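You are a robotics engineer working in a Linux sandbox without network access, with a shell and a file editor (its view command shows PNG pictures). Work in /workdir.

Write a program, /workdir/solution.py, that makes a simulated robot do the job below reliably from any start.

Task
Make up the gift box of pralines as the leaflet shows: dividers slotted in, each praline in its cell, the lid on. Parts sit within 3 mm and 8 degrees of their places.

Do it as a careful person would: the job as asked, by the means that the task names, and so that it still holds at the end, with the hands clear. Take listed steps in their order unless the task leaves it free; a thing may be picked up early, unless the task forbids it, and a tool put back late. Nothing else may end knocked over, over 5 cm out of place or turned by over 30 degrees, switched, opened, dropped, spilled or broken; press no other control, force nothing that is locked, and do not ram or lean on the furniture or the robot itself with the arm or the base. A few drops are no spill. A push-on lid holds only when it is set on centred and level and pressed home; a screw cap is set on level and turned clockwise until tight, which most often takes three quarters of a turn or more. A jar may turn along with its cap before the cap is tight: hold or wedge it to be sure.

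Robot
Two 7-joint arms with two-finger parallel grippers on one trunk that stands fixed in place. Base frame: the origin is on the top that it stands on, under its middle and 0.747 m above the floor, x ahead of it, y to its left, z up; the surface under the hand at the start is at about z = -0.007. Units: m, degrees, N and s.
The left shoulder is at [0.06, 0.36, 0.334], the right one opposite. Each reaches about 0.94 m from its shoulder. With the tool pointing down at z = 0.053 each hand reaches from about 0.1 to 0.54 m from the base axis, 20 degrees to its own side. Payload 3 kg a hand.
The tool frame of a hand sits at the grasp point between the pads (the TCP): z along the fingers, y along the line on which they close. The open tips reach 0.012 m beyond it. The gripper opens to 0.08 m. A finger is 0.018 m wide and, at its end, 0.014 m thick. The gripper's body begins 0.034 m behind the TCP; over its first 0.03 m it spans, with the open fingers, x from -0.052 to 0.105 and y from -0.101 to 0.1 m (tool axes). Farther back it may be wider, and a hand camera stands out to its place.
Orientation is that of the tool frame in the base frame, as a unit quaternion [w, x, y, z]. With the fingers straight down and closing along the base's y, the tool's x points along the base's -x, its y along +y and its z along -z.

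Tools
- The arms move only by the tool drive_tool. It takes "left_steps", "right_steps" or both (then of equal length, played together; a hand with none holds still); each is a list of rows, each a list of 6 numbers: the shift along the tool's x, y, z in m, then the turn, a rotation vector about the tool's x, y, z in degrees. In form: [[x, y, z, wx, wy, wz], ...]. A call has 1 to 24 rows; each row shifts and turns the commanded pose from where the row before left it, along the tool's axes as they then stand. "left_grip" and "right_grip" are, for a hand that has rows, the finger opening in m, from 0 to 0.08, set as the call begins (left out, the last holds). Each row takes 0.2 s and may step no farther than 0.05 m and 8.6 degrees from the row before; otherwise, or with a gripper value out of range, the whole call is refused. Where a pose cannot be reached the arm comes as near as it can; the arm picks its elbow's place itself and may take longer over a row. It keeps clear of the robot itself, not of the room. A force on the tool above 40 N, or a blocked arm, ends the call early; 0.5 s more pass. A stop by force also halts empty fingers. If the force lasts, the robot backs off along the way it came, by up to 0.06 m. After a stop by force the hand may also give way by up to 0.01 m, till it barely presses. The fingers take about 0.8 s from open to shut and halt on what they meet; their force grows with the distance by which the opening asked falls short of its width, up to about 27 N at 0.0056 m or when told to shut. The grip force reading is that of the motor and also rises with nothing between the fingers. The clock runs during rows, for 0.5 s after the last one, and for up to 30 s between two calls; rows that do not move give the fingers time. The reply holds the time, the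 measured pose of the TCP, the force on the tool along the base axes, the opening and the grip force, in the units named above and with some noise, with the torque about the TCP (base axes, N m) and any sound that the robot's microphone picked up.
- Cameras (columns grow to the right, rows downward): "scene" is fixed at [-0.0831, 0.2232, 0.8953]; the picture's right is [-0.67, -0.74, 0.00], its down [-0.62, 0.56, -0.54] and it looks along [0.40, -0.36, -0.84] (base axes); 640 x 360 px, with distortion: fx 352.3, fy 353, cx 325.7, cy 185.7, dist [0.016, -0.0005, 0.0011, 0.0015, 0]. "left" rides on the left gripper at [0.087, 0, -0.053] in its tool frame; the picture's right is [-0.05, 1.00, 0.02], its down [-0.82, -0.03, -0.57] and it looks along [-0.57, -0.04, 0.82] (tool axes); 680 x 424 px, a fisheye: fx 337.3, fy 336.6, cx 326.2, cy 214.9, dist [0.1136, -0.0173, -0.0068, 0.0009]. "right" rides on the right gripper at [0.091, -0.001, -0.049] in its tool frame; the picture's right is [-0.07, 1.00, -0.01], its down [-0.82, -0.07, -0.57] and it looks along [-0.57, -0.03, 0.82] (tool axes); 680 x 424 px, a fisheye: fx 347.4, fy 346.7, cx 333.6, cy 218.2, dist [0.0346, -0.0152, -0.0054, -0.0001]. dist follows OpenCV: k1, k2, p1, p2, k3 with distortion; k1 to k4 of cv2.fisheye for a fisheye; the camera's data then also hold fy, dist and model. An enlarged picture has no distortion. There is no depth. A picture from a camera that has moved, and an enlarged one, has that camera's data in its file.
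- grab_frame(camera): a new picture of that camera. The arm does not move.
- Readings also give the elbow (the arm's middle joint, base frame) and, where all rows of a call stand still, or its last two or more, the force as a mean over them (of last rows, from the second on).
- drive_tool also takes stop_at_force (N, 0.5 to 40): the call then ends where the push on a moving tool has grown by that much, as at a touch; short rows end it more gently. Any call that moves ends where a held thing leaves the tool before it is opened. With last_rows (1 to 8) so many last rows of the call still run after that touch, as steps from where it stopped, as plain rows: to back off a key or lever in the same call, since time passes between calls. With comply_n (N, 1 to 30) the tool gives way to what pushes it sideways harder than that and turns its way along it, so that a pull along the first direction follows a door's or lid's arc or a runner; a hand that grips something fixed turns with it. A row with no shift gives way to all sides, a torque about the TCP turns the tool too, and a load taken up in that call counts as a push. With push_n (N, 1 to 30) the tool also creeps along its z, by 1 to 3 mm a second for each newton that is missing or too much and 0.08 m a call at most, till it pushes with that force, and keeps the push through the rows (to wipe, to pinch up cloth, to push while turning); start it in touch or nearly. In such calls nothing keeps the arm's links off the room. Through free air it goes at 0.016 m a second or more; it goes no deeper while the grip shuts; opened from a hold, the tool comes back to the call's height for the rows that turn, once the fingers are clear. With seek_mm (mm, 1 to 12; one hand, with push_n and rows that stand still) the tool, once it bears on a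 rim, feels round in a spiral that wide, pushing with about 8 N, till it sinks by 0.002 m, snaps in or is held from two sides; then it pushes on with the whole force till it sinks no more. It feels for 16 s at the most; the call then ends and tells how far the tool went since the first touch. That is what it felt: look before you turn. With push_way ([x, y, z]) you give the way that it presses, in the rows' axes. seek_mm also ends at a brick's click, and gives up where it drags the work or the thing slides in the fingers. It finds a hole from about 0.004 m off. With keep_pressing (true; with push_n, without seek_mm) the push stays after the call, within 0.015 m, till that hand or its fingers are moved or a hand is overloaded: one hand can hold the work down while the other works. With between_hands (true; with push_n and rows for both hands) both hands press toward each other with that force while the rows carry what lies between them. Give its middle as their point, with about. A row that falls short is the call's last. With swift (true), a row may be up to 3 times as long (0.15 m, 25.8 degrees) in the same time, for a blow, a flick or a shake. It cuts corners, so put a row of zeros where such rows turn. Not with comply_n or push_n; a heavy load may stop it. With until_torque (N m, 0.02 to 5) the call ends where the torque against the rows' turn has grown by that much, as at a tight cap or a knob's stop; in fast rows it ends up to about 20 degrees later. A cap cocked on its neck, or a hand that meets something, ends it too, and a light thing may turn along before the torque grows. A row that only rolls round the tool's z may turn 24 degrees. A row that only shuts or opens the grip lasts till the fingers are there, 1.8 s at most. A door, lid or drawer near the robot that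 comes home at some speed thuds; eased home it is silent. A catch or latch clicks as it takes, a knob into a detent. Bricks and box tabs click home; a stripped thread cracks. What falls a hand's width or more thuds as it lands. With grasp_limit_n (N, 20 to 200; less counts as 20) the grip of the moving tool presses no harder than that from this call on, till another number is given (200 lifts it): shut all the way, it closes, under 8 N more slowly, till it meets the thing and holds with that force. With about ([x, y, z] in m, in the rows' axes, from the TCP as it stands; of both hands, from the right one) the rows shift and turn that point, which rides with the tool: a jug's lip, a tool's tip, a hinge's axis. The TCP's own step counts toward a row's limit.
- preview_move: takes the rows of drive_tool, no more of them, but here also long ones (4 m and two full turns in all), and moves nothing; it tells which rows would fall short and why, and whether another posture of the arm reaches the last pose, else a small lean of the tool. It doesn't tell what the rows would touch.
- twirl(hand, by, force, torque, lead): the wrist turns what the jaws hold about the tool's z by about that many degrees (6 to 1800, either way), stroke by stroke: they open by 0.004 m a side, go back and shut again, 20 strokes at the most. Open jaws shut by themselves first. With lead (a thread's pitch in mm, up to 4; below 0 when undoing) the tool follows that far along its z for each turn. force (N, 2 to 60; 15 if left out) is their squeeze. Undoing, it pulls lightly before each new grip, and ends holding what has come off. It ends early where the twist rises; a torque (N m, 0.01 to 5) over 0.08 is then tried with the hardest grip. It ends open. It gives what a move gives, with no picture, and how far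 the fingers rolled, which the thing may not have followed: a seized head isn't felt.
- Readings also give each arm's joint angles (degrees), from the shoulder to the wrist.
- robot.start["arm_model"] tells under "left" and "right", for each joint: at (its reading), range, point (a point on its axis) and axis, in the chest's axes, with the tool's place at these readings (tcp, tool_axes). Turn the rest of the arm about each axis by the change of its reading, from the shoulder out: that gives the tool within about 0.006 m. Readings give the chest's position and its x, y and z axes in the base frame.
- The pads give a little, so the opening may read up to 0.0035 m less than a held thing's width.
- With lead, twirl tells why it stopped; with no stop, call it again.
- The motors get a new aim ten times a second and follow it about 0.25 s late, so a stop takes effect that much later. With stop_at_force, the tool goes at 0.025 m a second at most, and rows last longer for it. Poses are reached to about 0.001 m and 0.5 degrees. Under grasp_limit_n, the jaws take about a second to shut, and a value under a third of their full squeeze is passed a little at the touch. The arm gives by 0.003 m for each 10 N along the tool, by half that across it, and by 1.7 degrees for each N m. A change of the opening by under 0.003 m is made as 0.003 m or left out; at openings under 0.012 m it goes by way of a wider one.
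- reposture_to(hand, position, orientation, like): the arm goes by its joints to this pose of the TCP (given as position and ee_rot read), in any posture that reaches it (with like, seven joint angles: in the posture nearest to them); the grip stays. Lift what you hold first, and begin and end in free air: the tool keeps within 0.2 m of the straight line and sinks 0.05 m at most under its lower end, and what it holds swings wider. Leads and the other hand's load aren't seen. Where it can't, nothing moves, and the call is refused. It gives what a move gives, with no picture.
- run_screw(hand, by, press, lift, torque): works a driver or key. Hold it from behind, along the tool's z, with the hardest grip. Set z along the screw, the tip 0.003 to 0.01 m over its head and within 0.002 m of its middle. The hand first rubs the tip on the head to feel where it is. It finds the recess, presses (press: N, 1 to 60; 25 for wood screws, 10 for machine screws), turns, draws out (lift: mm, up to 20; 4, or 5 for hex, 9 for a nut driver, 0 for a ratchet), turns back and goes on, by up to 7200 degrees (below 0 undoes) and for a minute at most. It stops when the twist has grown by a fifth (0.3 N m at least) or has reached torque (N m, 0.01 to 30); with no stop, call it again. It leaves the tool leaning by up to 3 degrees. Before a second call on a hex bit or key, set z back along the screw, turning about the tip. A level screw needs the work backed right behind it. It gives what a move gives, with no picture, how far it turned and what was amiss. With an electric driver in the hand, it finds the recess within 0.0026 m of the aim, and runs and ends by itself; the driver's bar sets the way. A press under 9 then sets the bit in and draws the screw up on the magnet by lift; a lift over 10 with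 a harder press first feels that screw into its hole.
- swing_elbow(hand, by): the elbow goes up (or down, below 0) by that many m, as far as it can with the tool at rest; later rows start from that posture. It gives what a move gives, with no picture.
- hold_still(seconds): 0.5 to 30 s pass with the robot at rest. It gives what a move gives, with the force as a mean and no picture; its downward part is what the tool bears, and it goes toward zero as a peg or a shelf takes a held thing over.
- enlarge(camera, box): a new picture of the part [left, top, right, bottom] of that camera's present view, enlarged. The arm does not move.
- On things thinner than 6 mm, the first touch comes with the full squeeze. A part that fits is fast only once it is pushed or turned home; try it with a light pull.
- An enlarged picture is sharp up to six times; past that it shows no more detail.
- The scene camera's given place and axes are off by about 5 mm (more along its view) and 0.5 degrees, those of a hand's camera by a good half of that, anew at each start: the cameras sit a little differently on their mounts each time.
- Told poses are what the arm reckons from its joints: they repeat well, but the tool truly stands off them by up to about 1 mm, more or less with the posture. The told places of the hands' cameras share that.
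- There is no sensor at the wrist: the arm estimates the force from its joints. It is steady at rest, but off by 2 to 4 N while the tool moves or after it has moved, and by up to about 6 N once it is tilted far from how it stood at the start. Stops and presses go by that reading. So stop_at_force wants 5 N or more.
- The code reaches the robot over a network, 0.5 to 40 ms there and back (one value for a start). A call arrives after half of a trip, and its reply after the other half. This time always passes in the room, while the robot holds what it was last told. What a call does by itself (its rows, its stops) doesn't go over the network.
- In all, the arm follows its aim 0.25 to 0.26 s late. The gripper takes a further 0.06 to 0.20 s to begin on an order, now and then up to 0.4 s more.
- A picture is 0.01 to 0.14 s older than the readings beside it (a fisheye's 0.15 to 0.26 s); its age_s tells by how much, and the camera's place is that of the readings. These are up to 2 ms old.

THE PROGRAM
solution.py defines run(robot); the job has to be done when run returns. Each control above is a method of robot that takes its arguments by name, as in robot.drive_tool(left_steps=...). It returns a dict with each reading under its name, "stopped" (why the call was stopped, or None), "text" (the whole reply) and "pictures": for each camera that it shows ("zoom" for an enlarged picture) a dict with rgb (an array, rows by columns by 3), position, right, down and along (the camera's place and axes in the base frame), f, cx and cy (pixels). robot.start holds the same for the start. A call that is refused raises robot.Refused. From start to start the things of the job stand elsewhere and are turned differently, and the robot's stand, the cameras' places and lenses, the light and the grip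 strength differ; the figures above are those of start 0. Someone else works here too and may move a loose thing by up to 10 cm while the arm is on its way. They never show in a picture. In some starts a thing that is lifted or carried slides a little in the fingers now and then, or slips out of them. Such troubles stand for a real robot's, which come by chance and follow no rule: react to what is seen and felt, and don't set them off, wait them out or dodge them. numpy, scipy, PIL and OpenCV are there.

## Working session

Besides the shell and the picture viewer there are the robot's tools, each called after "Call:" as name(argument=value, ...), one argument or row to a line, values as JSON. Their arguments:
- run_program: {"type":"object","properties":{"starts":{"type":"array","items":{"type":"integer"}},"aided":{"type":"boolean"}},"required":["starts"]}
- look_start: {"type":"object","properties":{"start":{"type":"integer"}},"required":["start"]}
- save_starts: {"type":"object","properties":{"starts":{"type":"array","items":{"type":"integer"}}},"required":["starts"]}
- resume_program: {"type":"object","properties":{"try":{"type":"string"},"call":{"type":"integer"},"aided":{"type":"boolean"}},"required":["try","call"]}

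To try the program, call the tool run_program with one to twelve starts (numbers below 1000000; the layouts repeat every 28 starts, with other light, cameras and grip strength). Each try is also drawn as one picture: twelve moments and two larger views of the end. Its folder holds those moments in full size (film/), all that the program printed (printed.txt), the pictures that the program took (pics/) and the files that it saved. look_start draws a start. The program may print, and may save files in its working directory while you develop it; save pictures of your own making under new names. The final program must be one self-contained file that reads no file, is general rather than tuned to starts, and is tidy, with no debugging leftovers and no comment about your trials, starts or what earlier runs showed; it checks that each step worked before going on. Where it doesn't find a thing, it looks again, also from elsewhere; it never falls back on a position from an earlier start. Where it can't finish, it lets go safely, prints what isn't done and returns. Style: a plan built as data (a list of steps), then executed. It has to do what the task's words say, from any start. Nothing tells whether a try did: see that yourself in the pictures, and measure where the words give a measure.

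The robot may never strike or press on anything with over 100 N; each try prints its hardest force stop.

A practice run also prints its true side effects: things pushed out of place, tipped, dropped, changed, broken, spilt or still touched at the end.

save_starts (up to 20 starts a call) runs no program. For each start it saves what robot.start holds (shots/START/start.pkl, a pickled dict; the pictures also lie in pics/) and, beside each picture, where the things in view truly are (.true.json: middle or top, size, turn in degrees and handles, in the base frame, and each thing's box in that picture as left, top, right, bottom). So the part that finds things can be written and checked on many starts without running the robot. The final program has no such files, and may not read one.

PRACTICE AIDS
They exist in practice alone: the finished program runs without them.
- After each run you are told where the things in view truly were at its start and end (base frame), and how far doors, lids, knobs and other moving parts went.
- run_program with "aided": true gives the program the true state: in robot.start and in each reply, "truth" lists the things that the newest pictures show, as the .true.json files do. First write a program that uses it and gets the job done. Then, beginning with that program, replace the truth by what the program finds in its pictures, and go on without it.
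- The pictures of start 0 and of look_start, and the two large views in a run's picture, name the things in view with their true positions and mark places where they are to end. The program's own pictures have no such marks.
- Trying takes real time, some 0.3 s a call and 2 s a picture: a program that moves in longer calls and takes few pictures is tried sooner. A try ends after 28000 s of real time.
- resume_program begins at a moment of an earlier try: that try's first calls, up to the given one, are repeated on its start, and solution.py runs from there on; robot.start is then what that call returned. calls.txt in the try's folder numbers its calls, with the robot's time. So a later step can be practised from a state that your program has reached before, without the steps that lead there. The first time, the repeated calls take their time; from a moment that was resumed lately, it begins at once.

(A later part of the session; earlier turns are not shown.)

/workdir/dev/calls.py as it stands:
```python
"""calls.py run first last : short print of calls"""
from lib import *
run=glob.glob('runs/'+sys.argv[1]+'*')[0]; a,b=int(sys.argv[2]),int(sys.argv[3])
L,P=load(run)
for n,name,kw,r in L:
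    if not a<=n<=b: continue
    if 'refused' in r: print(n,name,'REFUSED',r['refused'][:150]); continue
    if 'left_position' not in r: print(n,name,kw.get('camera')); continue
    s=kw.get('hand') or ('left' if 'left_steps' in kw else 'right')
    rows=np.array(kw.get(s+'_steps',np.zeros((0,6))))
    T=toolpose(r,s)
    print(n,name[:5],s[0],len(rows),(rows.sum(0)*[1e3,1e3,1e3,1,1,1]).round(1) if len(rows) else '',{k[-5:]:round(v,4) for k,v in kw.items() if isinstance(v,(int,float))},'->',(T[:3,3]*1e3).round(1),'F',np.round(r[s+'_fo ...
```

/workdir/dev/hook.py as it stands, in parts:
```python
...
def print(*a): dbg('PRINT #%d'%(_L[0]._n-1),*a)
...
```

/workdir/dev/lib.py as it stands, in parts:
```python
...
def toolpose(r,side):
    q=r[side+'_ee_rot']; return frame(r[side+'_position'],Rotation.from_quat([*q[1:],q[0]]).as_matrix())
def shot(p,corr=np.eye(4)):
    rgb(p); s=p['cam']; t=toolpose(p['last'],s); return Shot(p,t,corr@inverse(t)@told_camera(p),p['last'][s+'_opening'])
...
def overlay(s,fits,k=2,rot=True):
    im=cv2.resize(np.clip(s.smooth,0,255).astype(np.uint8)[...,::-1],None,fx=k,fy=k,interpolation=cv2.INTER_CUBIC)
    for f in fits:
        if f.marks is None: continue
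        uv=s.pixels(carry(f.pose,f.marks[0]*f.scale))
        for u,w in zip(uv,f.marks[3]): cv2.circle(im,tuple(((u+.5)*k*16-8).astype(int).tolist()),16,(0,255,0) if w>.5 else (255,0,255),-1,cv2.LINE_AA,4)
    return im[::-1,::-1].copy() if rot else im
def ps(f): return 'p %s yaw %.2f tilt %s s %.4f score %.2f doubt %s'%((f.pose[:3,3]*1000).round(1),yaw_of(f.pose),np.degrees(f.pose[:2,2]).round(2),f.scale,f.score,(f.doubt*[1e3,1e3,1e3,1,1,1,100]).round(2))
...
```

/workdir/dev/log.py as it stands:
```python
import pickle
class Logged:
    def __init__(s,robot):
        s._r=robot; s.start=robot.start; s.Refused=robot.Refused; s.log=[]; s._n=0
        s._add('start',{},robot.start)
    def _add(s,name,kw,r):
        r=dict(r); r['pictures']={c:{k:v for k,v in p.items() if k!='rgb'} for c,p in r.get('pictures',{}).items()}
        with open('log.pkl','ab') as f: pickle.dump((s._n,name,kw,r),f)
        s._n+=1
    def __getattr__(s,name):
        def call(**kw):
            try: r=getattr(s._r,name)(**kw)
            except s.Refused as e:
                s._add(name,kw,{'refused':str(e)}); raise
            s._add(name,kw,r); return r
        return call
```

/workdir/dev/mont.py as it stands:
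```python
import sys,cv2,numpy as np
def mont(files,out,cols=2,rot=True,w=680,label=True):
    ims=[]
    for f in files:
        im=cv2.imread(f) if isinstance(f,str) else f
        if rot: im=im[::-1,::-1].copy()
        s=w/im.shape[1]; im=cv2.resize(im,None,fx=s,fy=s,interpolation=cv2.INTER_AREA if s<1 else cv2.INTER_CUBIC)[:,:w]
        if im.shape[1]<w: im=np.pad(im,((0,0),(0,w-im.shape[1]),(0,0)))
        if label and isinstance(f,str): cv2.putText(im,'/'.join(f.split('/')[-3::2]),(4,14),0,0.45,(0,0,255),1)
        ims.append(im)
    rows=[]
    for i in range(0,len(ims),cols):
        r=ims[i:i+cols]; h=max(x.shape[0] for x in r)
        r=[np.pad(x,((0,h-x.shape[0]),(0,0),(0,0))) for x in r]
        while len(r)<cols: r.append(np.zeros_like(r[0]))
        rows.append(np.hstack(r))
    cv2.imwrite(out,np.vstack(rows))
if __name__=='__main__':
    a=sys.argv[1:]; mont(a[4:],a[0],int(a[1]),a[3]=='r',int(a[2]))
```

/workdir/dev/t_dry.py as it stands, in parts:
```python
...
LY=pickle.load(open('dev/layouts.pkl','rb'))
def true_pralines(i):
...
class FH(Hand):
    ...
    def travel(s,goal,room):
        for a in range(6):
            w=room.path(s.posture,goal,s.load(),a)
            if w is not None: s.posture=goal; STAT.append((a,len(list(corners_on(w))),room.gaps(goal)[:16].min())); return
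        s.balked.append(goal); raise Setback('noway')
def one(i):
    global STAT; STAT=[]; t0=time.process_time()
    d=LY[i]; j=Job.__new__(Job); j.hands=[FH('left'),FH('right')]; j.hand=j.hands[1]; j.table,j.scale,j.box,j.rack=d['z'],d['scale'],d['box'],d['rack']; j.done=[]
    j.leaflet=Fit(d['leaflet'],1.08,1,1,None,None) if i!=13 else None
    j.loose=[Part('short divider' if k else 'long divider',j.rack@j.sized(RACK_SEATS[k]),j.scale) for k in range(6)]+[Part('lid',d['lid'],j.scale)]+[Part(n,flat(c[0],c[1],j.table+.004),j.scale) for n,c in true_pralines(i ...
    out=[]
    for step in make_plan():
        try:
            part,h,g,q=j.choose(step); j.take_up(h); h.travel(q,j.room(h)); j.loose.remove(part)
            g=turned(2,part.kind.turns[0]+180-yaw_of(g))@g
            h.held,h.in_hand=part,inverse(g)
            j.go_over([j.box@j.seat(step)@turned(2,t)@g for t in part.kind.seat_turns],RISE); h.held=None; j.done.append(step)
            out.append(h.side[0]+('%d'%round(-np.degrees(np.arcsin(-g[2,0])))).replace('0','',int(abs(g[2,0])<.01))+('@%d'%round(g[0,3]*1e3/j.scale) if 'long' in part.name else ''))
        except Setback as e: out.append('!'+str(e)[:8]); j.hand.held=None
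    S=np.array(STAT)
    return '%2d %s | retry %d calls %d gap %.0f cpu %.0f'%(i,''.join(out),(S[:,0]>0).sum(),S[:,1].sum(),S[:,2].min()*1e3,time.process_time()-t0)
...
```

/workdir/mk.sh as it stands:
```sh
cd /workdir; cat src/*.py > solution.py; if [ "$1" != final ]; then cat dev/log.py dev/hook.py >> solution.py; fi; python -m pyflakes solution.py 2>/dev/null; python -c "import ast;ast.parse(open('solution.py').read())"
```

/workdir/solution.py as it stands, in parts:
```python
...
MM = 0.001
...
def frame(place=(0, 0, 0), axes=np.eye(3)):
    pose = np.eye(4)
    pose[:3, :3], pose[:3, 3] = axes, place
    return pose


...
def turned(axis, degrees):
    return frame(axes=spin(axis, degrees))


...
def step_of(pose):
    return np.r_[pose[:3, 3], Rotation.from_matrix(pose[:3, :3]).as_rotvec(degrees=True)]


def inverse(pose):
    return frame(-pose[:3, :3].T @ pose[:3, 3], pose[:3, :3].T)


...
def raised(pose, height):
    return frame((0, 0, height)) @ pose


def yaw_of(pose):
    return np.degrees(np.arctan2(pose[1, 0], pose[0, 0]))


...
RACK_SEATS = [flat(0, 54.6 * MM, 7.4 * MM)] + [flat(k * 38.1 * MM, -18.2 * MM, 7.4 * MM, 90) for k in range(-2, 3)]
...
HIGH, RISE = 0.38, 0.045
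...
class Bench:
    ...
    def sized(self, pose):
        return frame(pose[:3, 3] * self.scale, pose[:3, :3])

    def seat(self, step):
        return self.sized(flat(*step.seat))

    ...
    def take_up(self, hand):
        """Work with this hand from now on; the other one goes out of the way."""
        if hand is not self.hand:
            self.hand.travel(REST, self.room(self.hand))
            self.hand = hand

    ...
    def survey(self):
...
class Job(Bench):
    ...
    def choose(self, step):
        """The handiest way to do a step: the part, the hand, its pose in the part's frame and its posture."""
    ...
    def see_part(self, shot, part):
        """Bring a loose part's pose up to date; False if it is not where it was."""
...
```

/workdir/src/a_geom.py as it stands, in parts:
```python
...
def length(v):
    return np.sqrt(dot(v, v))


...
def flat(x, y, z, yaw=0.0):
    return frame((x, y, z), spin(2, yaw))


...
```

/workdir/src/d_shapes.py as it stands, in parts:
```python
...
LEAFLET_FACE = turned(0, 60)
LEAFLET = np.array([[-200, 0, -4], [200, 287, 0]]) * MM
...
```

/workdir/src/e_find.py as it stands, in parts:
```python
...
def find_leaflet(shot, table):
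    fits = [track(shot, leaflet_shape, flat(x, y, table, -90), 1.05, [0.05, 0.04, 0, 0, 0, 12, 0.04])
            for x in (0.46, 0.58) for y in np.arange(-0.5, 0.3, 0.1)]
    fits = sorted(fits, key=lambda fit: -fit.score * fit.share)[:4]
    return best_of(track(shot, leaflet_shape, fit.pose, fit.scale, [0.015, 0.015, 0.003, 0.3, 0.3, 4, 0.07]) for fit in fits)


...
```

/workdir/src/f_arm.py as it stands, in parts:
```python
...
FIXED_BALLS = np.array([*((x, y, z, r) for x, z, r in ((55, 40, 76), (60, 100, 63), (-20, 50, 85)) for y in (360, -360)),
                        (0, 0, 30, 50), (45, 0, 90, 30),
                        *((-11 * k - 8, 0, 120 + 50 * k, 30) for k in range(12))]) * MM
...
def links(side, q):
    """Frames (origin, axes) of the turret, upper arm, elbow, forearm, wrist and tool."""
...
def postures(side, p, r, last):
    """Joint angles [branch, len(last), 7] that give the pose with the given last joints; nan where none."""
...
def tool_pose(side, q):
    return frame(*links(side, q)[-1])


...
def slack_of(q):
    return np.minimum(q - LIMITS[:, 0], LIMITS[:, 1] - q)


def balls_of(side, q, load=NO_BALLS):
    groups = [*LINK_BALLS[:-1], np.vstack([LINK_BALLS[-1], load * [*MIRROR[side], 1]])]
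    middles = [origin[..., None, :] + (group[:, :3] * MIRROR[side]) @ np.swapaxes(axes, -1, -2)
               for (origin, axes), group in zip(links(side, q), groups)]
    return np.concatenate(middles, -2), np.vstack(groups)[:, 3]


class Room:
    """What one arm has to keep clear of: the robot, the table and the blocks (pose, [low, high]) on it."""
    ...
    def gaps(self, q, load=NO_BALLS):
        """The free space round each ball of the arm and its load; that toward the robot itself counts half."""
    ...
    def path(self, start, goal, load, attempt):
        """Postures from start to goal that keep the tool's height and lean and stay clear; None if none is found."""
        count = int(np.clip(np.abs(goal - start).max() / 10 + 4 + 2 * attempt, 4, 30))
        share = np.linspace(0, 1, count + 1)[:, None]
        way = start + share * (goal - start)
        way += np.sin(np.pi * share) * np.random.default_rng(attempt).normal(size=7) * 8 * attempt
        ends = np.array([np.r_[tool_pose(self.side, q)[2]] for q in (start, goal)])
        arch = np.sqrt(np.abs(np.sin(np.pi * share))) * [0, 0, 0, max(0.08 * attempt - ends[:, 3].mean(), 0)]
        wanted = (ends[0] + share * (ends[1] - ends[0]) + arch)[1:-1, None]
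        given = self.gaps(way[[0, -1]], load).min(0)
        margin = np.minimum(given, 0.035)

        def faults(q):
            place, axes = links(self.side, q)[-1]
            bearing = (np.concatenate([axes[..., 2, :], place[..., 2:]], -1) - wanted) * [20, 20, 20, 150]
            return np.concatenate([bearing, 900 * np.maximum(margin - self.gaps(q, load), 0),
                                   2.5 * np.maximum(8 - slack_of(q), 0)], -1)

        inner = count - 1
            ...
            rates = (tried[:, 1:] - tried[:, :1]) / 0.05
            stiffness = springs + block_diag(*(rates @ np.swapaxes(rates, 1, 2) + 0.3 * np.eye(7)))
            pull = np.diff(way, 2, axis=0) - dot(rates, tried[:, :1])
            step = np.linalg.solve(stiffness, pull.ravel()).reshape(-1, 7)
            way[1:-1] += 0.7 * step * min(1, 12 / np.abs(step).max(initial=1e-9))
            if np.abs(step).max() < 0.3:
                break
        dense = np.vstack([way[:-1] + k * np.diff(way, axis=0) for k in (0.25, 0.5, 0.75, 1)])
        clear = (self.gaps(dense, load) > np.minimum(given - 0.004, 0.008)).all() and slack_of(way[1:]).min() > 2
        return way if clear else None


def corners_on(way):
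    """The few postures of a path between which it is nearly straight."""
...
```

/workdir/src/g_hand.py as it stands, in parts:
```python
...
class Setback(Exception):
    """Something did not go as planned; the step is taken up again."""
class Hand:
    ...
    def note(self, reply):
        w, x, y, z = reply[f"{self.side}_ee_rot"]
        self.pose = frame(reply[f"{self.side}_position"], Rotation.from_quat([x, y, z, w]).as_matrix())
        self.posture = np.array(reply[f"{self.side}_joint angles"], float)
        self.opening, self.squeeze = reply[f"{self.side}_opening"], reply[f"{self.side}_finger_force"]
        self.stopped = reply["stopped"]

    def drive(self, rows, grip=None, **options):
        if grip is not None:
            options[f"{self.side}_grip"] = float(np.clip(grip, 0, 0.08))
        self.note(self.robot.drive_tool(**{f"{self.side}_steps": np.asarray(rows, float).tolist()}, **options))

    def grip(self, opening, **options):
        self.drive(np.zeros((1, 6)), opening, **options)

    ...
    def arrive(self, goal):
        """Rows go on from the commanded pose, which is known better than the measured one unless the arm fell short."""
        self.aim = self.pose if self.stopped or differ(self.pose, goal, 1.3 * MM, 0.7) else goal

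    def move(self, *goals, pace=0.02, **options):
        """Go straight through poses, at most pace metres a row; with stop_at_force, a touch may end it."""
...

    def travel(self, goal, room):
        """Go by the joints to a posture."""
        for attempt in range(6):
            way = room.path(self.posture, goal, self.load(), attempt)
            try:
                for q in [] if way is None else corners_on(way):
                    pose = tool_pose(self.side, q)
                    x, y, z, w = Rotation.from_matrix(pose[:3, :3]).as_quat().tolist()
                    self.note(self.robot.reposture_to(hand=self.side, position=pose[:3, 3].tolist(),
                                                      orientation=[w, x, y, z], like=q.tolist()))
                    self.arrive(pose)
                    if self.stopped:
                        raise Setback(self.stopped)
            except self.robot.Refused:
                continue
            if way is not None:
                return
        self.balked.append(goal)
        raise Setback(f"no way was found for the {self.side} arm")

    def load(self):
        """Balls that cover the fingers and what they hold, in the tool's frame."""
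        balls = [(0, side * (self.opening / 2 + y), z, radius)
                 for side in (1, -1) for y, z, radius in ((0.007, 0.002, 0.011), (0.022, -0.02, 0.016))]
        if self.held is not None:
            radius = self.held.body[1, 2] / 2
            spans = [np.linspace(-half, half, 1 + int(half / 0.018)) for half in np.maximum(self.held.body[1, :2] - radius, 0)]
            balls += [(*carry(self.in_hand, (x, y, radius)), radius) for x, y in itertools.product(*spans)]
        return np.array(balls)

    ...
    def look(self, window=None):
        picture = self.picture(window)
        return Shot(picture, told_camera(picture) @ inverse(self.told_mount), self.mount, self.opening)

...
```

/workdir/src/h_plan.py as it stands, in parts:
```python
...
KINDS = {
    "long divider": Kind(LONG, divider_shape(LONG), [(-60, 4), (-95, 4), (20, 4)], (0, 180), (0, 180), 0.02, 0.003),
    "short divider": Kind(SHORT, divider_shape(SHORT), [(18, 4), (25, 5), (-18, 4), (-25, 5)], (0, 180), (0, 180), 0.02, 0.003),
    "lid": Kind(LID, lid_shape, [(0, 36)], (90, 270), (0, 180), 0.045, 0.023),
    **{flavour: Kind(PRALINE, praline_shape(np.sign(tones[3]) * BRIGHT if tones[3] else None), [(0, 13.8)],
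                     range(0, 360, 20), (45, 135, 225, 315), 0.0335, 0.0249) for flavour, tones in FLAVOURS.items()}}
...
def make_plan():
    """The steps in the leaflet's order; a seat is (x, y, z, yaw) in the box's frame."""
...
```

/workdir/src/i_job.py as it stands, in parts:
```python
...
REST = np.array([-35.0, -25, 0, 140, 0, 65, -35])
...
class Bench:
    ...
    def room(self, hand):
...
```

```bash
cd /workdir; sh mk.sh; python dev/replay.py 021_start1 | tail -1; grep 'survey\|leaflet' /tmp/replay/dbg.txt | cut -c1-200; grep 'survey\|leaflet' runs/020_start3/dbg.txt | cut -c1-200; cat > dev/t_a.py <<'E'
from lib import *
L,P=load('runs/021_start1')
print([t for e in L for t in e[3].get('truth',[]) if 'leaflet' in t['name']][:1])
ims=[]
for p in [P[k] for k in sorted(P) if P[k]['n']>0][:2]:
    s=shot(p); f=find_leaflet(s,-.005); print(p['n'],ps(f)[:100],f.share); ims.append(overlay(s,[f],1))
cv2.imwrite('v/a.png',np.hstack(ims))
E
python dev/t_a.py
```

```text
diverged at call 33 of 345: reposture_to
#3 survey  cpu 0
   #10 good? survey p [512.8  22.8  -5. ] yaw -89.84 tilt [-0.16  0.13] s 1.1409 score 0.65 share 0.78 doubt [
scale 0.9889 table -0.0010 leaflet p [512.8  22.8  -5. ] yaw -89.84 tilt [-0.16  0.13] s 1.1409 score 0.65 share 0.78 doubt [1.55 0.87 2.97 0.21 0.19 0.15] ['lo', 'sh', 'sh', 'sh', 'sh', 'sh', 'li', '
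#3 survey  cpu 0
   #12 good? survey p [ 510.3 -172.2   -5. ] yaw -83.90 tilt [-0.22  0.02] s 0.9885 score 0.64 share 0.80 doub
scale 1.0383 table -0.0064 leaflet p [ 510.3 -172.2   -5. ] yaw -83.90 tilt [-0.22  0.02] s 0.9885 score 0.64 share 0.80 doubt [0.54 0.8  2.98 0.21 0.21 0.16] ['lo', 'sh', 'sh', 'sh', 'sh', 'sh', 'li'
[]
1 p [513.8  -3.9  -5. ] yaw -90.33 tilt [0.02 0.04] s 1.1819 score 0.67 doubt [4.59 1.43 2.84 0.26 0.2 0.24568965517241378
2 p [516.3  19.7  -5. ] yaw -89.87 tilt [-0.5   0.28] s 1.1486 score 0.56 doubt [0.56 0.49 2.98 0.15 0 0.8577586206896551
```

View /workdir/v/a.png

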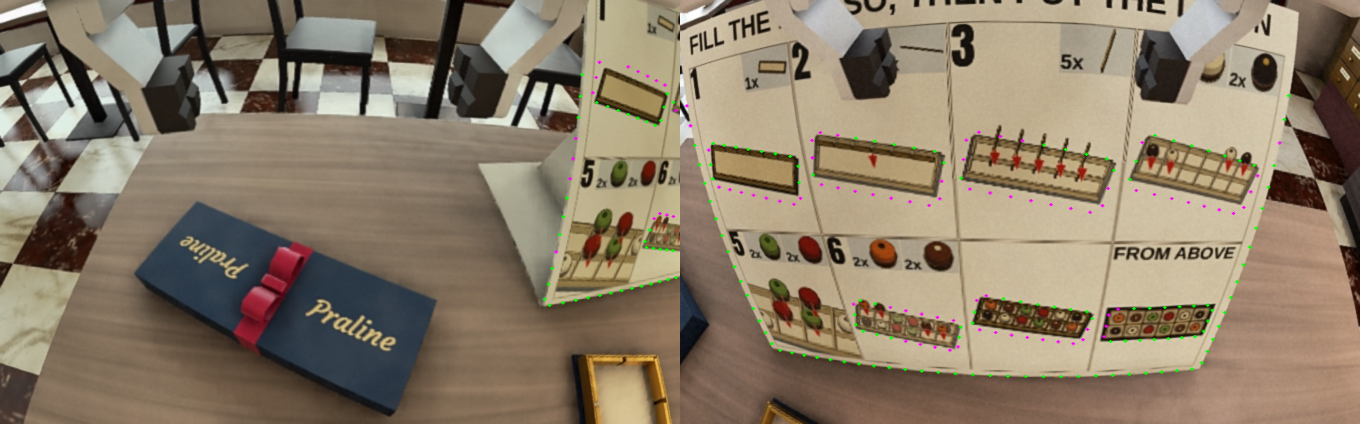

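```bash
cd /workdir; cat > dev/t_a.py <<'E'
from lib import *
L,P=load('runs/021_start1')
lf=flat(.5128,.0228,-.005,-89.84); room=Room('right',REST,-.001,[(lf@LEAFLET_FACE,LEAFLET*1.1409*[1.02,1.02,35])])
for n in (103,104,105):
    kw,r=L[n][2],L[n][3]; q=np.array(r['right_joint angles']); q0=np.array(L[n-1][3]['right_joint angles']); like=np.array(kw['like'])
    print(n,like.round(),np.round(kw['position'],3),q,r['t'])
    g=room.gaps(np.linspace(q0,like,9)); print('  ',(g.min(1)*1e3).round(),g.argmin(1)+10)
print(L[105][3]['stopped'],[k for k in L[105][3] if k not in L[104][3]],L[105][3].get('sound'), toolpose(L[105][3],'right'))
E
python dev/t_a.py | head -c 2500; ls runs/021_start1/film
```

```text
103 [-38.   3.  39. 133. -14.  43. -41.] [ 0.579 -0.369  0.23 ] [-23.6   2.2  24.3 133.4 -12.8  42.5 -41.4] 124.5
   [125. 124. 122. 120. 119. 117. 116. 115. 113.] [22 22 22 22 22 22 22 22 22]
104 [-40.  11.  53. 135. -25.  38. -43.] [ 0.562 -0.253  0.181] [-41.7  11.2  54.3 135.5 -25.4  37.5 -42.4] 126.1
   [120. 107.  94.  82.  71.  63.  58.  51.  34.] [30 30 30 30 30 30 30 32 32]
105 [-37.  16.  62. 139. -32.  35. -44.] [ 0.502 -0.136  0.158] [-38.4  12.4  55.7 136.7 -26.9  36.3 -42.9] 127.0
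   [34. 20. 10.  7. 11. 16. 22. 28. 34.] [32 32 32 32 32 32 32 32 32]
stopped (right hand): the force on the tool passed its limit at 75 N (the readings are from after the stop); the commanded pose is now the measured one ['stops so far', 'stopped (right hand)'] None [[-0.1577 -0.9845  0.0761  0.5437]
 [-0.9854  0.1519 -0.0768 -0.2096]
 [ 0.064  -0.0871 -0.9941  0.1711]
 [ 0.      0.      0.      1.    ]]
00_0s.png
01_26s.png
02_51s.png
03_67s.png
04_90s.png
05_116s.png
06_146s.png
07_181s.png
08_226s.png
09_268s.png
10_332s.png
11_396s.png
```

```bash
cd /workdir; python dev/calls.py 020_start3 232 247 j | cut -c1-230 | head -c 3000; grep -A1 choose runs/020_start3/dbg.txt | tail -12 | cut -c1-120
```

```text
232 repos r 0  {} -> [176.7 177.4  82. ] F [-0.  1. -2.] o 0.0211  [ 18.  51.  57. 114. -30.  54.  74.]
233 reposture_to REFUSED it found no way there; nothing moved
234 reposture_to REFUSED it found no way there; nothing moved
235 repos r 0  {} -> [202.9 211.7 138. ] F [-0.  0. -4.] o 0.0211  [ 17.  48.  61. 110. -28.  57.  75.]
236 repos r 0  {} -> [227.3 219.8 148.5] F [-0.  1. -2.] o 0.0211  [ 12.  55.  67. 106. -36.  61.  81.]
237 repos r 0  {} -> [191.4 223.1 109.6] F [-1.  2. -1.] o 0.0211  [ 16.  59.  64. 107. -40.  58.  82.]
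238 reposture_to REFUSED it found no way there; nothing moved
239 repos r 0  {} -> [309.4 251.4 221.6] F [-1.  2. -2.] o 0.0211  [ 10.  51.  68.  98. -34.  61.  83.]
240 repos r 0  {} -> [315.8 263.5 293.5] F [-1. -0. -2.] o 0.0211  [  9.  46.  71.  95. -29.  64.  84.]
241 repos r 0  {} -> [274.5 267.1 381. ] F [-0.  1. -3.] o 0.0211  [  8.  42.  78.  91. -23.  70.  88.]
242 repos r 0  {} -> [272.  265.3 385.2] F [-0.  2. -3.] o 0.0211  [  8.  43.  79.  90. -24.  72.  89.]
243 repos r 0  {} -> [306.8 263.1 312.5] F [ 0.  1. -2.] o 0.0211  [  8.  48.  75.  93. -30.  67.  87.]
244 repos r 0  {} -> [317.5 257.7 263.4] F [-0. -1. -1.] o 0.0211  [  8.  51.  72.  95. -33.  64.  86.]
245 repos r 0  {} -> [289.4 246.  184.6] F [ 1.  0. -2.] o 0.0211  [ 11.  55.  68. 100. -38.  61.  84.]
246 reposture_to REFUSED it found no way there; nothing moved
247 hold_ r 0  {'conds': 0.5} -> [290.1 246.6 185. ] F [-1.  0. -1.] o 0.0211  [ 11.  55.  68. 100. -38.  61.  84.]
--
#230 choose short divider cpu 28
    right [0.1442 0.1996 0.0019] lean 22 [ 16.  66.  65. 108. -46.  60.  85.]
--
#263 choose short divider cpu 33
    right [0.143  0.2013 0.0013] lean -18 [ 13.  74.  72. 108. -60.  66. -87.]
--
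#304 choose short divider cpu 40
    left [0.1428 0.2014 0.0013] lean 12 [  30.   13.   -7.  162. -146.  -17. -173.]
--
#368 choose short divider cpu 47
    left [0.1443 0.2014 0.0013] lean -18 [  24.   17.   -1.  159. -146.  -21.    6.]
```

```bash
cd /workdir; cat > dev/refus.py <<'E'
"""refus.py runs... : gaps at refused repostures and the least gaps at accepted ones"""
from lib import *
def parts(side,q,oq):
    m,r=balls_of(side,q,np.array([(0,0,0,.015)])); om,orr=balls_of('left' if side=='right' else 'right',oq)
    out=[]
    for name,B,i0 in (('oth',np.column_stack([om,orr]),10),('fix',FIXED_BALLS,10),('own',np.column_stack([m[:10],r[:10]]),22),('upper',np.column_stack([m[10:18],r[10:18]]),26),('fore',np.column_stack([m[18:21],r[18:21]]),26)):
        g=length(m[i0:,None]-B[:,:3])-B[:,3]-r[i0:,None]; i,j=np.unravel_index(g.argmin(),g.shape); out.append((round(g.min()*1e3),name,int(i+i0),int(j)))
    return out
if __name__=='__main__':
    acc=[];seen=set()
    for run in [r for a in sys.argv[1:] for r in sorted(glob.glob('runs/'+a+'*'))]:
        try: L,_=load(run)
        except Exception: continue
        for n,name,kw,r in L:
            if name=='reposture_to' and 'like' in kw:
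                s=kw['hand']; o='left' if s=='right' else 'right'; p=parts(s,np.array(kw['like']),np.array(last[o+'_joint angles']))
                if 'refused' in r:
                    key=tuple(np.round(np.array(kw['like'])/5))
                    if key not in seen: print(run[5:],n,s[0],np.round(kw['position'],2),np.round(kw['like']).astype(int),sorted(p)[:2],r['refused'][:14])
                    seen.add(key)
                else: acc.append(parts(s,np.array(r[s+'_joint angles']),np.array(last[o+'_joint angles'])))
            if 'left_position' in r: last=r
    for k in range(5): print(sorted(set(a[k] for a in acc))[:7])
E
python dev/refus.py 013 014 015 017 020 021 | sed "s/'//g" | head -c 4500
```

```text
014_start27 300 l [0.18 0.08 0.09] [ -37   40   85  162  -62   46 -126] [(3, own, 22, 6), (45, fix, 32, 7)] it found no wa
014_start27 304 l [0.14 0.17 0.07] [ -29   39   83  166  -57   62 -128] [(-14, own, 22, 6), (49, fix, 31, 7)] it found no wa
015_start1 232 r [ 0.18 -0.06  0.08] [141 -81 -98 161 -95  79 -77] [(1, own, 22, 0), (61, fix, 32, 7)] it found no wa
020_start3 233 r [0.17 0.21 0.07] [ 16  66  65 108 -46  60  85] [(40, oth, 25, 6), (41, fix, 40, 2)] it found no wa
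020_start3 268 r [0.17 0.21 0.07] [ 13  74  72 108 -60  66 -87] [(26, oth, 25, 6), (38, fix, 32, 2)] it found no wa
020_start3 315 l [0.18 0.23 0.07] [  30   13   -7  162 -146  -17 -173] [(33, fix, 32, 2), (38, own, 31, 4)] it found no wa
020_start3 378 l [0.17 0.22 0.06] [  24   17   -1  159 -146  -21    6] [(39, fix, 40, 2), (46, own, 40, 4)] it found no wa
021_start9 161 l [ 0.24 -0.33  0.07] [  22   70   60   97  -76   38 -169] [(43, oth, 25, 6), (45, fix, 32, 3)] it found no wa
[(-28, oth, 22, 22), (-16, oth, 22, 22), (-1, oth, 22, 3), (13, oth, 22, 6), (32, oth, 25, 6), (36, oth, 22, 6), (39, oth, 25, 6)]
[(33, fix, 22, 2), (42, fix, 32, 7), (43, fix, 32, 7), (45, fix, 25, 12), (46, fix, 28, 7), (47, fix, 28, 7), (48, fix, 30, 7)]
[(7, own, 22, 0), (8, own, 22, 0), (10, own, 22, 0), (11, own, 22, 0), (13, own, 22, 0), (14, own, 22, 0), (15, own, 22, 0)]
[(190, upper, 28, 4), (202, upper, 28, 4), (208, upper, 28, 4), (215, upper, 28, 4), (216, upper, 28, 4), (223, upper, 31, 4), (224, upper, 26, 4)]
[(122, fore, 28, 2), (123, fore, 26, 2), (126, fore, 26, 2), (127, fore, 26, 2), (128, fore, 26, 2), (129, fore, 26, 2), (130, fore, 26, 2)]
```

```bash
cd /workdir; cat > dev/probe_grip2.py <<'E'

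def run(robot):
    robot=Logged(robot); job=Job(robot); job.survey(); out=open('grip.txt','w')
    for i,step in enumerate(make_plan()[6:18]):
        try:
            part,hand,grasp,posture=job.choose(step); job.take_up(hand); g=part.kind.gape*job.scale; w=part.kind.width*job.scale
            hand.grip(g); hand.travel(posture,job.room(hand))
            for rise in (RISE,.02):
                hand.move(raised(part.pose@grasp,rise)); job.see_part(hand.look(),part)
            hand.move(part.pose@grasp,pace=.005,stop_at_force=7)
            line='%s %s w%.1f'%(step.name[:3],hand.side[0],w*1e3); sign=1
            for k in ('MMMM','EEEE')[i%2]:
                if k=='E':
                    for d in (3,-.7,-3.7): hand.grip(w+d*MM); line+=' (%.1f/%.0f)'%((hand.opening-w)*1e3,hand.squeeze) if d==-.7 else ''
                else:
                    hand.drive([[0,0,-.0003*sign,0,0,0]],w-2.5*MM); sign=-sign
                line+=' %s%.0f'%(k,hand.squeeze); f=hand.squeeze
                hand.drive([[0,0,-.002,0,0,0]]*2+[[0,0,.002,0,0,0]]*2+[[0]*6]); line+=',%.1f/%.0f'%((hand.opening-w)*1e3,hand.squeeze); f=max(f,hand.squeeze)
                hand.grip(g)
                if f>15 and step.name!='pistachio': break
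            print(line,file=out,flush=True)
            hand.move(raised(hand.aim,RISE)); part.name='x'
        except Setback as e: print(e,file=out)
E
python - <<'E'
def sub(path, old, new):
    s=open(path).read(); assert s.count(old)==1,(path,old); open(path,'w').write(s.replace(old,new))
sub('src/f_arm.py','count = int(np.clip(np.abs(goal - start).max() / 10 + 4 + 2 * attempt, 4, 30))',
 'sweep = length(np.diff(links(self.side, np.linspace(start, goal, 9))[-1][0], axis=0)).sum()\n        count = int(np.clip(max(np.abs(goal - start).max() / 10, sweep / 0.05) + 4 + 2 * attempt, 4, 40))')
sub('src/f_arm.py','margin = np.minimum(given, 0.035)','margin = np.minimum(given, 0.045)')
sub('src/f_arm.py','np.minimum(given - 0.004, 0.008)','np.minimum(given - 0.004, 0.022)')
sub('src/h_plan.py','[(-60, 4), (-95, 4), (20, 4)]','[(-60, 4), (-80, 4), (-20, 4), (20, 4)]')
s=open('src/g_hand.py').read()
a=s.index('    def travel(self'); b=s.index('    def load(self')
s=s[:a]+'''    def travel(self, goal, room):
        """Go by the joints to a posture; close to the robot itself, where that is refused, go by rows."""
        way = next((way for attempt in range(6) if (way := room.path(self.posture, goal, self.load(), attempt)) is not None), None)
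        if way is None:
            self.balked.append(goal)
            raise Setback(f"no way was found for the {self.side} arm")
        for q in corners_on(way):
            pose = tool_pose(self.side, q)
            x, y, z, w = Rotation.from_matrix(pose[:3, :3]).as_quat().tolist()
            try:
                self.note(self.robot.reposture_to(hand=self.side, position=pose[:3, 3].tolist(), orientation=[w, x, y, z], like=q.tolist()))
                self.arrive(pose)
            except self.robot.Refused:
                self.move(*(tool_pose(self.side, between) for between in np.linspace(self.posture, q, 4)[1:]))
            if self.stopped:
                raise Setback(self.stopped)

'''+s[b:]
open('src/g_hand.py','w').write(s)
E
cat src/*.py dev/log.py dev/probe_grip2.py > solution.py
cat > dev/t_gap.py <<'E'
"""best robot gap for each part/seat in each layout"""
from t_dry import *
def best_gap(j,pose,kind,turns):
    best=(-99,)
    for side in ('left','right'):
        room=Room(side,REST,-1,[]); tab=Room(side,REST,j.table,[])
        for lean in (0,22,-18,32,42,48):
            for hold in kind.holds:
                for t in turns:
                    T=pose@turned(2,t)@j.hold(*hold,lean); q=postures(side,T[:3,3],T[:3,:3],np.arange(-200.,112,6)).reshape(-1,7); q=q[(slack_of(np.nan_to_num(q,nan=999))>4).all(1)]
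                    if len(q): q=q[tab.gaps(q).min(1)>.004]
                    if len(q): best=max(best,(round(2e3*room.gaps(q).min(1).max()),side[0],lean))
            if best[0]>62: return best
    return best
def one(i):
    d=LY[i]; j=Job.__new__(Job); j.table,j.scale,j.box,j.rack=d['z'],d['scale'],d['box'],d['rack']; out=[]
    for k in range(6): kind=KINDS['short divider' if k else 'long divider']; out.append((best_gap(j,j.rack@j.sized(RACK_SEATS[k]),kind,(0,180)),'r%d'%k))
    for k,s in enumerate(make_plan()): kind=KINDS[s.name]; out.append((best_gap(j,j.box@j.seat(s),kind,[kind.turns[0]+t for t in kind.seat_turns]),'s%d'%k))
    for n,c in true_pralines(i): out.append((best_gap(j,flat(c[0],c[1],j.table+.004),KINDS[n],range(0,360,40)),n[:2]))
    return '%d %s'%(i,[(o[1],*o[0]) for o in sorted(out) if o[0][0]<60])
if __name__=='__main__':
    for t in Pool(2).map(one,range(28)):
        if '[]' not in t: print(t.replace("'",''))
E
python dev/t_gap.py | head -c 2500
```

```text
0 [(s5, 43, r, -18), (s8, 43, r, 48)]
3 [(r1, 28, r, 48), (r2, 51, r, 48)]
4 [(wh, 37, r, 48)]
5 [(r1, 17, l, -18), (r2, 40, l, 0)]
6 [(s1, 47, r, 0)]
8 [(s9, 47, l, 0), (s1, 54, l, 0), (s7, 59, l, 0)]
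10 [(ch, 48, r, 48)]
13 [(s1, 27, r, 32), (or, 43, r, 48), (mi, 45, r, 48), (ch, 47, r, -18), (s2, 54, l, -18), (wh, 56, r, 0), (ch, 58, r, 48)]
15 [(s5, 57, r, 42)]
18 [(s14, 30, r, 48), (s1, 50, r, 0), (s16, 52, r, 48)]
20 [(s14, 37, r, 48)]
21 [(r1, 47, r, 48)]
23 [(r1, 44, r, 48)]
```

Call:
run_program(
  starts=[9,1],
)

```text
start 9: the program ran to its end; ended at 389 s after 328 calls; force stops 0; side effects: pb praline0 broken; pb praline1 broken; pb praline8 broken; pb praline11 broken; picture: runs/022_start9/film.png
truly, at the start (base frame, m): long praline box middle [0.282, 0.018, 0.002], turned -170.0 degrees; long gold divider middle [0.328, 0.24, 0.007], turned -84.0 degrees; short gold divider middle [0.249, 0.31, 0.007], turned -84.0 degrees; short gold divider middle [0.253, 0.272, 0.007], turned -84.0 degrees; short gold divider middle [0.256, 0.233, 0.007], turned -84.0 degrees; short gold divider middle [0.26, 0.195, 0.007], turned -84.0 degrees; short gold divider middle [0.264, 0.157, 0.007], turned -84.0 degrees; dark praline middle [0.234, -0.144, 0.01], turned 165.0 degrees; white praline middle [0.344, -0.272, 0.01], turned 165.0 degrees; cherry praline middle [0.245, -0.328, 0.01], turned -41.0 degrees; pistachio praline middle [0.343, -0.324, 0.01], turned -162.0 degrees; milk praline middle [0.288, -0.32, 0.01], turned 61.0 degrees; orange praline middle [0.242, -0.277, 0.01], turned 104.0 degrees; dark praline middle [0.335, -0.147, 0.01], turned 96.0 degrees; white praline middle [0.283, -0.256, 0.01], turned 32.0 degrees; cherry praline middle [0.321, -0.231, 0.01], turned 16.0 degrees
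truly, at the end (base frame, m): long praline box middle [0.282, 0.018, 0.002], turned -170.0 degrees; long gold divider middle [0.328, 0.24, 0.007], turned -84.0 degrees; short gold divider middle [0.249, 0.31, 0.007], turned -84.0 degrees; short gold divider middle [0.253, 0.272, 0.007], turned -84.0 degrees; short gold divider middle [0.256, 0.233, 0.007], turned -84.0 degrees; short gold divider middle [0.26, 0.195, 0.007], turned -84.0 degrees; short gold divider middle [0.264, 0.157, 0.007], turned -84.0 degrees; dark praline middle [0.234, -0.144, 0.01], turned 164.0 degrees; white praline middle [0.345, -0.272, 0.01], turned 165.0 degrees; cherry praline middle [0.245, -0.327, 0.01], turned -41.0 degrees; pistachio praline middle [0.343, -0.325, 0.01], turned -163.0 degrees; milk praline middle [0.289, -0.32, 0.01], turned 61.0 degrees; orange praline middle [0.242, -0.277, 0.01], turned 104.0 degrees; dark praline middle [0.336, -0.148, 0.01], turned 96.0 degrees; white praline middle [0.283, -0.256, 0.01], turned 31.0 degrees; cherry praline middle [0.32, -0.232, 0.01], turned 16.0 degrees

start 1: the program ran to its end; ended at 421 s after 344 calls; force stops 0; side effects: pb praline4 broken; pb praline5 broken; picture: runs/022_start1/film.png
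truly, at the start (base frame, m): long praline box middle [0.322, 0.211, 0.007], turned -14.0 degrees; long gold divider middle [0.369, 0.438, 0.013], turned -117.0 degrees; short gold divider middle [0.341, 0.537, 0.013], turned -117.0 degrees; short gold divider middle [0.323, 0.504, 0.013], turned -117.0 degrees; short gold divider middle [0.306, 0.47, 0.013], turned -117.0 degrees; short gold divider middle [0.289, 0.437, 0.013], turned -117.0 degrees; short gold divider middle [0.272, 0.403, 0.013], turned -117.0 degrees; dark praline middle [0.156, -0.102, 0.016], turned 83.0 degrees; white praline middle [0.134, -0.193, 0.016], turned 57.0 degrees; cherry praline middle [0.295, -0.208, 0.016], turned -122.0 degrees; pistachio praline middle [0.161, -0.164, 0.016], turned -88.0 degrees; milk praline middle [0.208, -0.147, 0.016], turned -120.0 degrees; orange praline middle [0.296, -0.073, 0.016], turned 118.0 degrees; dark praline middle [0.199, -0.191, 0.016], turned -96.0 degrees; white praline middle [0.241, -0.098, 0.016], turned 61.0 degrees; cherry praline middle [0.236, -0.039, 0.016], turned 101.0 degrees
truly, at the end (base frame, m): long praline box middle [0.322, 0.211, 0.007], turned -14.0 degrees; long gold divider middle [0.369, 0.438, 0.013], turned -117.0 degrees; short gold divider middle [0.272, 0.403, 0.013], turned -117.0 degrees; dark praline middle [0.157, -0.106, 0.016], turned 82.0 degrees; white praline middle [0.135, -0.197, 0.016], turned 57.0 degrees; cherry praline middle [0.293, -0.211, 0.016], turned -122.0 degrees; pistachio praline middle [0.162, -0.169, 0.016], turned -87.0 degrees; milk praline middle [0.204, -0.145, 0.016], turned -120.0 degrees; orange praline middle [0.296, -0.072, 0.016], turned 118.0 degrees; dark praline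 middle [0.195, -0.191, 0.016], turned -96.0 degrees; white praline middle [0.241, -0.098, 0.016], turned 61.0 degrees; cherry praline middle [0.237, -0.039, 0.016], turned 101.0 degrees; pistachio praline middle [0.294, -0.125, 0.016], turned 116.0 degrees; milk praline middle [0.252, -0.182, 0.016], turned -173.0 degrees; orange praline middle [0.177, -0.063, 0.016], turned -46.0 degrees; blue box lid middle [0.546, 0.496, 0.026], turned 59.0 degrees
```

```bash
cd /workdir; cat runs/022_*/grip.txt | head -c 3500
```

```text
whi r w24.6 M4,-2.0/4 M4,-2.0/4 M4,-2.0/4 M4,-2.0/4
whi l w24.6 (-0.5/0) E7,-2.7/8 (-0.6/0) E8,-2.8/7 (-0.6/0) E8,-2.8/8 (-0.6/0) E8,-2.8/8
dar l w24.6 M4,-1.8/4 M4,-2.0/4 M4,-2.0/4 M4,-2.0/4
dar l w24.6 (-1.0/1) E6,-2.5/6 (-0.5/0) E7,-2.7/8 (-0.6/0) E8,-2.8/8 (-0.6/0) E8,-2.8/8
pis l w24.6 M7,-1.1/7 M16,-1.3/8 M5,-1.0/6 M8,-1.1/7
pis l w24.6 (-0.6/2) E13,-1.6/13 (-0.5/0) E12,-1.6/12 (-0.5/1) E12,-1.6/12 (-0.5/0) E12,-1.6/12
che r w24.6 M4,-2.0/4 M5,-2.0/5 M5,-2.0/4 M4,-2.0/4
che l w24.6 (-0.6/0) E8,-2.8/8 (-0.6/0) E8,-2.8/8 (-0.8/1) E6,-2.3/5 (-0.5/0) E5,-2.3/4
ora l w24.6 M13,-7.1/21
ora r w24.6 (-1.0/1) E6,-2.5/5 (-0.5/0) E5,-2.3/5 (-0.3/0) E3,-2.8/4 (-0.8/0) E5,-2.7/5
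mil l w24.6 M16,-3.0/0
mil l w24.6 (-0.8/1) E5,-2.5/6 (-0.5/0) E8,-2.7/7 (-0.6/0) E8,-2.8/8 (-0.6/1) E8,-2.8/8
whi l w25.2 M3,-1.5/4 M22,-2.2/0
whi l w25.2 (-0.2/0) E9,-2.5/9 (-0.2/0) E13,-2.2/8 (-0.2/0) E9,-2.5/9 (-0.2/0) E9,-2.5/10
dar l w25.2 M12,-5.0/23
dar l w25.2 (-0.2/0) E9,-2.5/9 (-0.6/0) E8,-2.2/8 (-0.2/0) E10,-2.5/9 (-0.2/0) E9,-2.5/9
pis l w25.2 M9,-1.2/9 M9,-1.2/9 M9,-1.2/9 M9,-1.2/9
pis l w25.2 (-0.6/2) E14,-1.5/15 (-0.2/0) E14,-1.5/13 (-0.2/0) E14,-1.5/13 (-0.2/0) E14,-1.5/14
che l w25.2 M21,-2.5/0
che l w25.2 (-0.2/1) E8,-2.2/8 (-0.2/0) E9,-2.5/9 (-0.6/1) E8,-2.5/8 (-0.2/0) E7,-2.2/8
ora l w25.2 M30,-2.5/1
ora l w25.2 (-0.2/0) E6,-2.2/7 (-0.2/0) E9,-2.5/8 (-0.6/1) E8,-2.5/8 (-0.2/1) E7,-2.5/8
mil l w25.2 M0,-2.5/0 M0,-2.5/0 M0,-2.5/0 M0,-2.5/0
mil l w25.2 (-0.2/1) E10,-2.5/11 (-0.2/1) E13,-2.2/7 (-0.2/0) E8,-2.5/8 (-0.2/0) E8,-2.2/8
```

```bash
cd /workdir
cat > dev/t_a.py <<'E'
from t_dry import *
C=[]
for i,what in ((3,'r1'),(5,'r1'),(13,'s1'),(18,'s14'),(20,'s14'),(0,'s5'),(23,'r1')):
    d=LY[i]; j=Job.__new__(Job); j.table,j.scale,j.box,j.rack=d['z'],d['scale'],d['box'],d['rack']; k=int(what[1:])
    if what[0]=='r': kind=KINDS['short divider']; pose=j.rack@j.sized(RACK_SEATS[k])
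    else: s=make_plan()[k]; kind=KINDS[s.name]; pose=j.box@j.seat(s)
    print(i,what,pose[:3,3].round(3),round(yaw_of(pose))); c=[]
    for side in ('left','right'):
        room=Room(side,REST,-1,[])
        for lean in (0,22,-18,42):
            for t in kind.seat_turns:
                b=[]
                for hold in kind.holds:
                    T=pose@turned(2,t)@j.hold(*hold,lean); q=postures(side,T[:3,3],T[:3,:3],np.arange(-200.,112,6)).reshape(-1,7); q=q[(slack_of(np.nan_to_num(q,nan=999))>4).all(1)]
                    if len(q): g=room.gaps(q).min(1); b.append((round(2e3*g.max()),i,side,lean,t,hold[0],T.tolist(),q[g.argmax()].tolist()))
                if b and max(b)[0]>-10: c.append(max(b))
    C+=sorted(c,reverse=True)[:10]
open('dev/probe_prev.py','w').write('\nC='+repr(C)+'''
def run(robot):
    robot=Logged(robot); job=Job(robot); out=[]
    for hand in job.hands: hand.move(raised(hand.pose, max(HIGH - hand.pose[2, 3], 0)))
    job.take_up(job.hands[1]); job.take_up(job.hands[0])
    for c in C:
        hand=job.hands[c[2]=='right']; T=np.array(c[6]); W=[hand.aim,frame((.4,T[1,3]*.7,.2),T[:3,:3]),raised(T,.05),T]
        try: robot.preview_move(**{c[2]+'_steps':[step_of(inverse(a)@b).tolist() for a,b in zip(W,W[1:])]})
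        except robot.Refused: pass
''')
pickle.dump(C,open('/tmp/C.pkl','wb')); print(len(C))
E
python dev/t_a.py; cat src/*.py dev/log.py dev/probe_prev.py > solution.py
```

```text
3 r1 [0.131 0.235 0.002] 17
5 r1 [0.123 0.209 0.004] 33
13 s1 [0.166 0.218 0.002] 42
18 s14 [ 0.08  -0.077 -0.004] -2
20 s14 [ 0.121 -0.053 -0.004] 12
0 s5 [ 0.145 -0.219 -0.003] -60
23 r1 [0.166 0.224 0.006] 28
64
```

Call:
run_program(
  starts=[3],
  aided=true,
)

```text
start 3: the program ran to its end; ended at 12 s after 73 calls; force stops 0; side effects: none; picture: runs/023_start3/film.png
truly, at the start (base frame, m): long praline box middle [0.264, -0.167, 0.002], turned 92.0 degrees; long gold divider middle [0.227, 0.182, 0.008], turned -74.0 degrees; short gold divider middle [0.134, 0.237, 0.008], turned -74.0 degrees; short gold divider middle [0.145, 0.199, 0.008], turned -74.0 degrees; short gold divider middle [0.156, 0.161, 0.008], turned -74.0 degrees; short gold divider middle [0.167, 0.123, 0.008], turned -74.0 degrees; short gold divider middle [0.179, 0.085, 0.008], turned -74.0 degrees; dark praline middle [0.438, -0.534, 0.01], turned 77.0 degrees; white praline middle [0.38, -0.411, 0.01], turned 16.0 degrees; cherry praline middle [0.373, -0.509, 0.01], turned 168.0 degrees; pistachio praline middle [0.323, -0.446, 0.01], turned -180.0 degrees; milk praline middle [0.432, -0.376, 0.01], turned 89.0 degrees; orange praline middle [0.388, -0.368, 0.01], turned -101.0 degrees; dark praline middle [0.394, -0.558, 0.01], turned -66.0 degrees; white praline middle [0.459, -0.457, 0.01], turned -95.0 degrees; cherry praline middle [0.338, -0.383, 0.01], turned 134.0 degrees
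truly, at the end (base frame, m): long praline box middle [0.264, -0.167, 0.002], turned 92.0 degrees; long gold divider middle [0.227, 0.182, 0.008], turned -74.0 degrees; short gold divider middle [0.134, 0.237, 0.008], turned -74.0 degrees; short gold divider middle [0.145, 0.199, 0.008], turned -74.0 degrees; short gold divider middle [0.156, 0.161, 0.008], turned -74.0 degrees; short gold divider middle [0.167, 0.123, 0.008], turned -74.0 degrees; short gold divider middle [0.179, 0.085, 0.008], turned -74.0 degrees; dark praline middle [0.438, -0.534, 0.01], turned 77.0 degrees; white praline middle [0.38, -0.411, 0.01], turned 16.0 degrees; cherry praline middle [0.373, -0.509, 0.01], turned 168.0 degrees; pistachio praline middle [0.323, -0.446, 0.01], turned -180.0 degrees; milk praline middle [0.432, -0.376, 0.01], turned 89.0 degrees; orange praline middle [0.388, -0.368, 0.01], turned -101.0 degrees; dark praline middle [0.394, -0.558, 0.01], turned -66.0 degrees; white praline middle [0.459, -0.457, 0.01], turned -95.0 degrees; cherry praline middle [0.338, -0.383, 0.01], turned 134.0 degrees
```

```bash
cd /workdir; python - <<'E' | head -c 2500
import sys,glob; sys.path.insert(0,'/workdir/dev')
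from off import load
L,_=load(glob.glob('/workdir/runs/023*')[0]); R=[r for n,name,kw,r in L if name=='preview_move']
for k in (0,12,15): print({k:v for k,v in R[k].items() if k not in('text','truth')})
E
```

```text
{'stopped': None, 'right hand would fall short': "row 2, 3 (row 2: the arm would meet the robot's body; short by 0.018 m and 0.0 degrees; no clear posture reaches the last pose from here; it does with the tool turned by [5.0, 12.0, -7.0] degrees about the base axes)", 'pictures': {}}
{'stopped': None, 'left hand would fall short': 'row 2, 3 (row 2: joint 4 at its end (1 is at the shoulder); short by 0.149 m and 0.0 degrees; no clear posture reaches the last pose from here; it does with the tool turned by [25.0, 16.0, 0.0] degrees about the base axes)', 'pictures': {}}
{'stopped': None, 'right hand would fall short': 'row 2, 3 (row 2: the arm would meet the other arm; short by 0.183 m and 0.0 degrees; no clear posture reaches the last pose from here)', 'pictures': {}}
```

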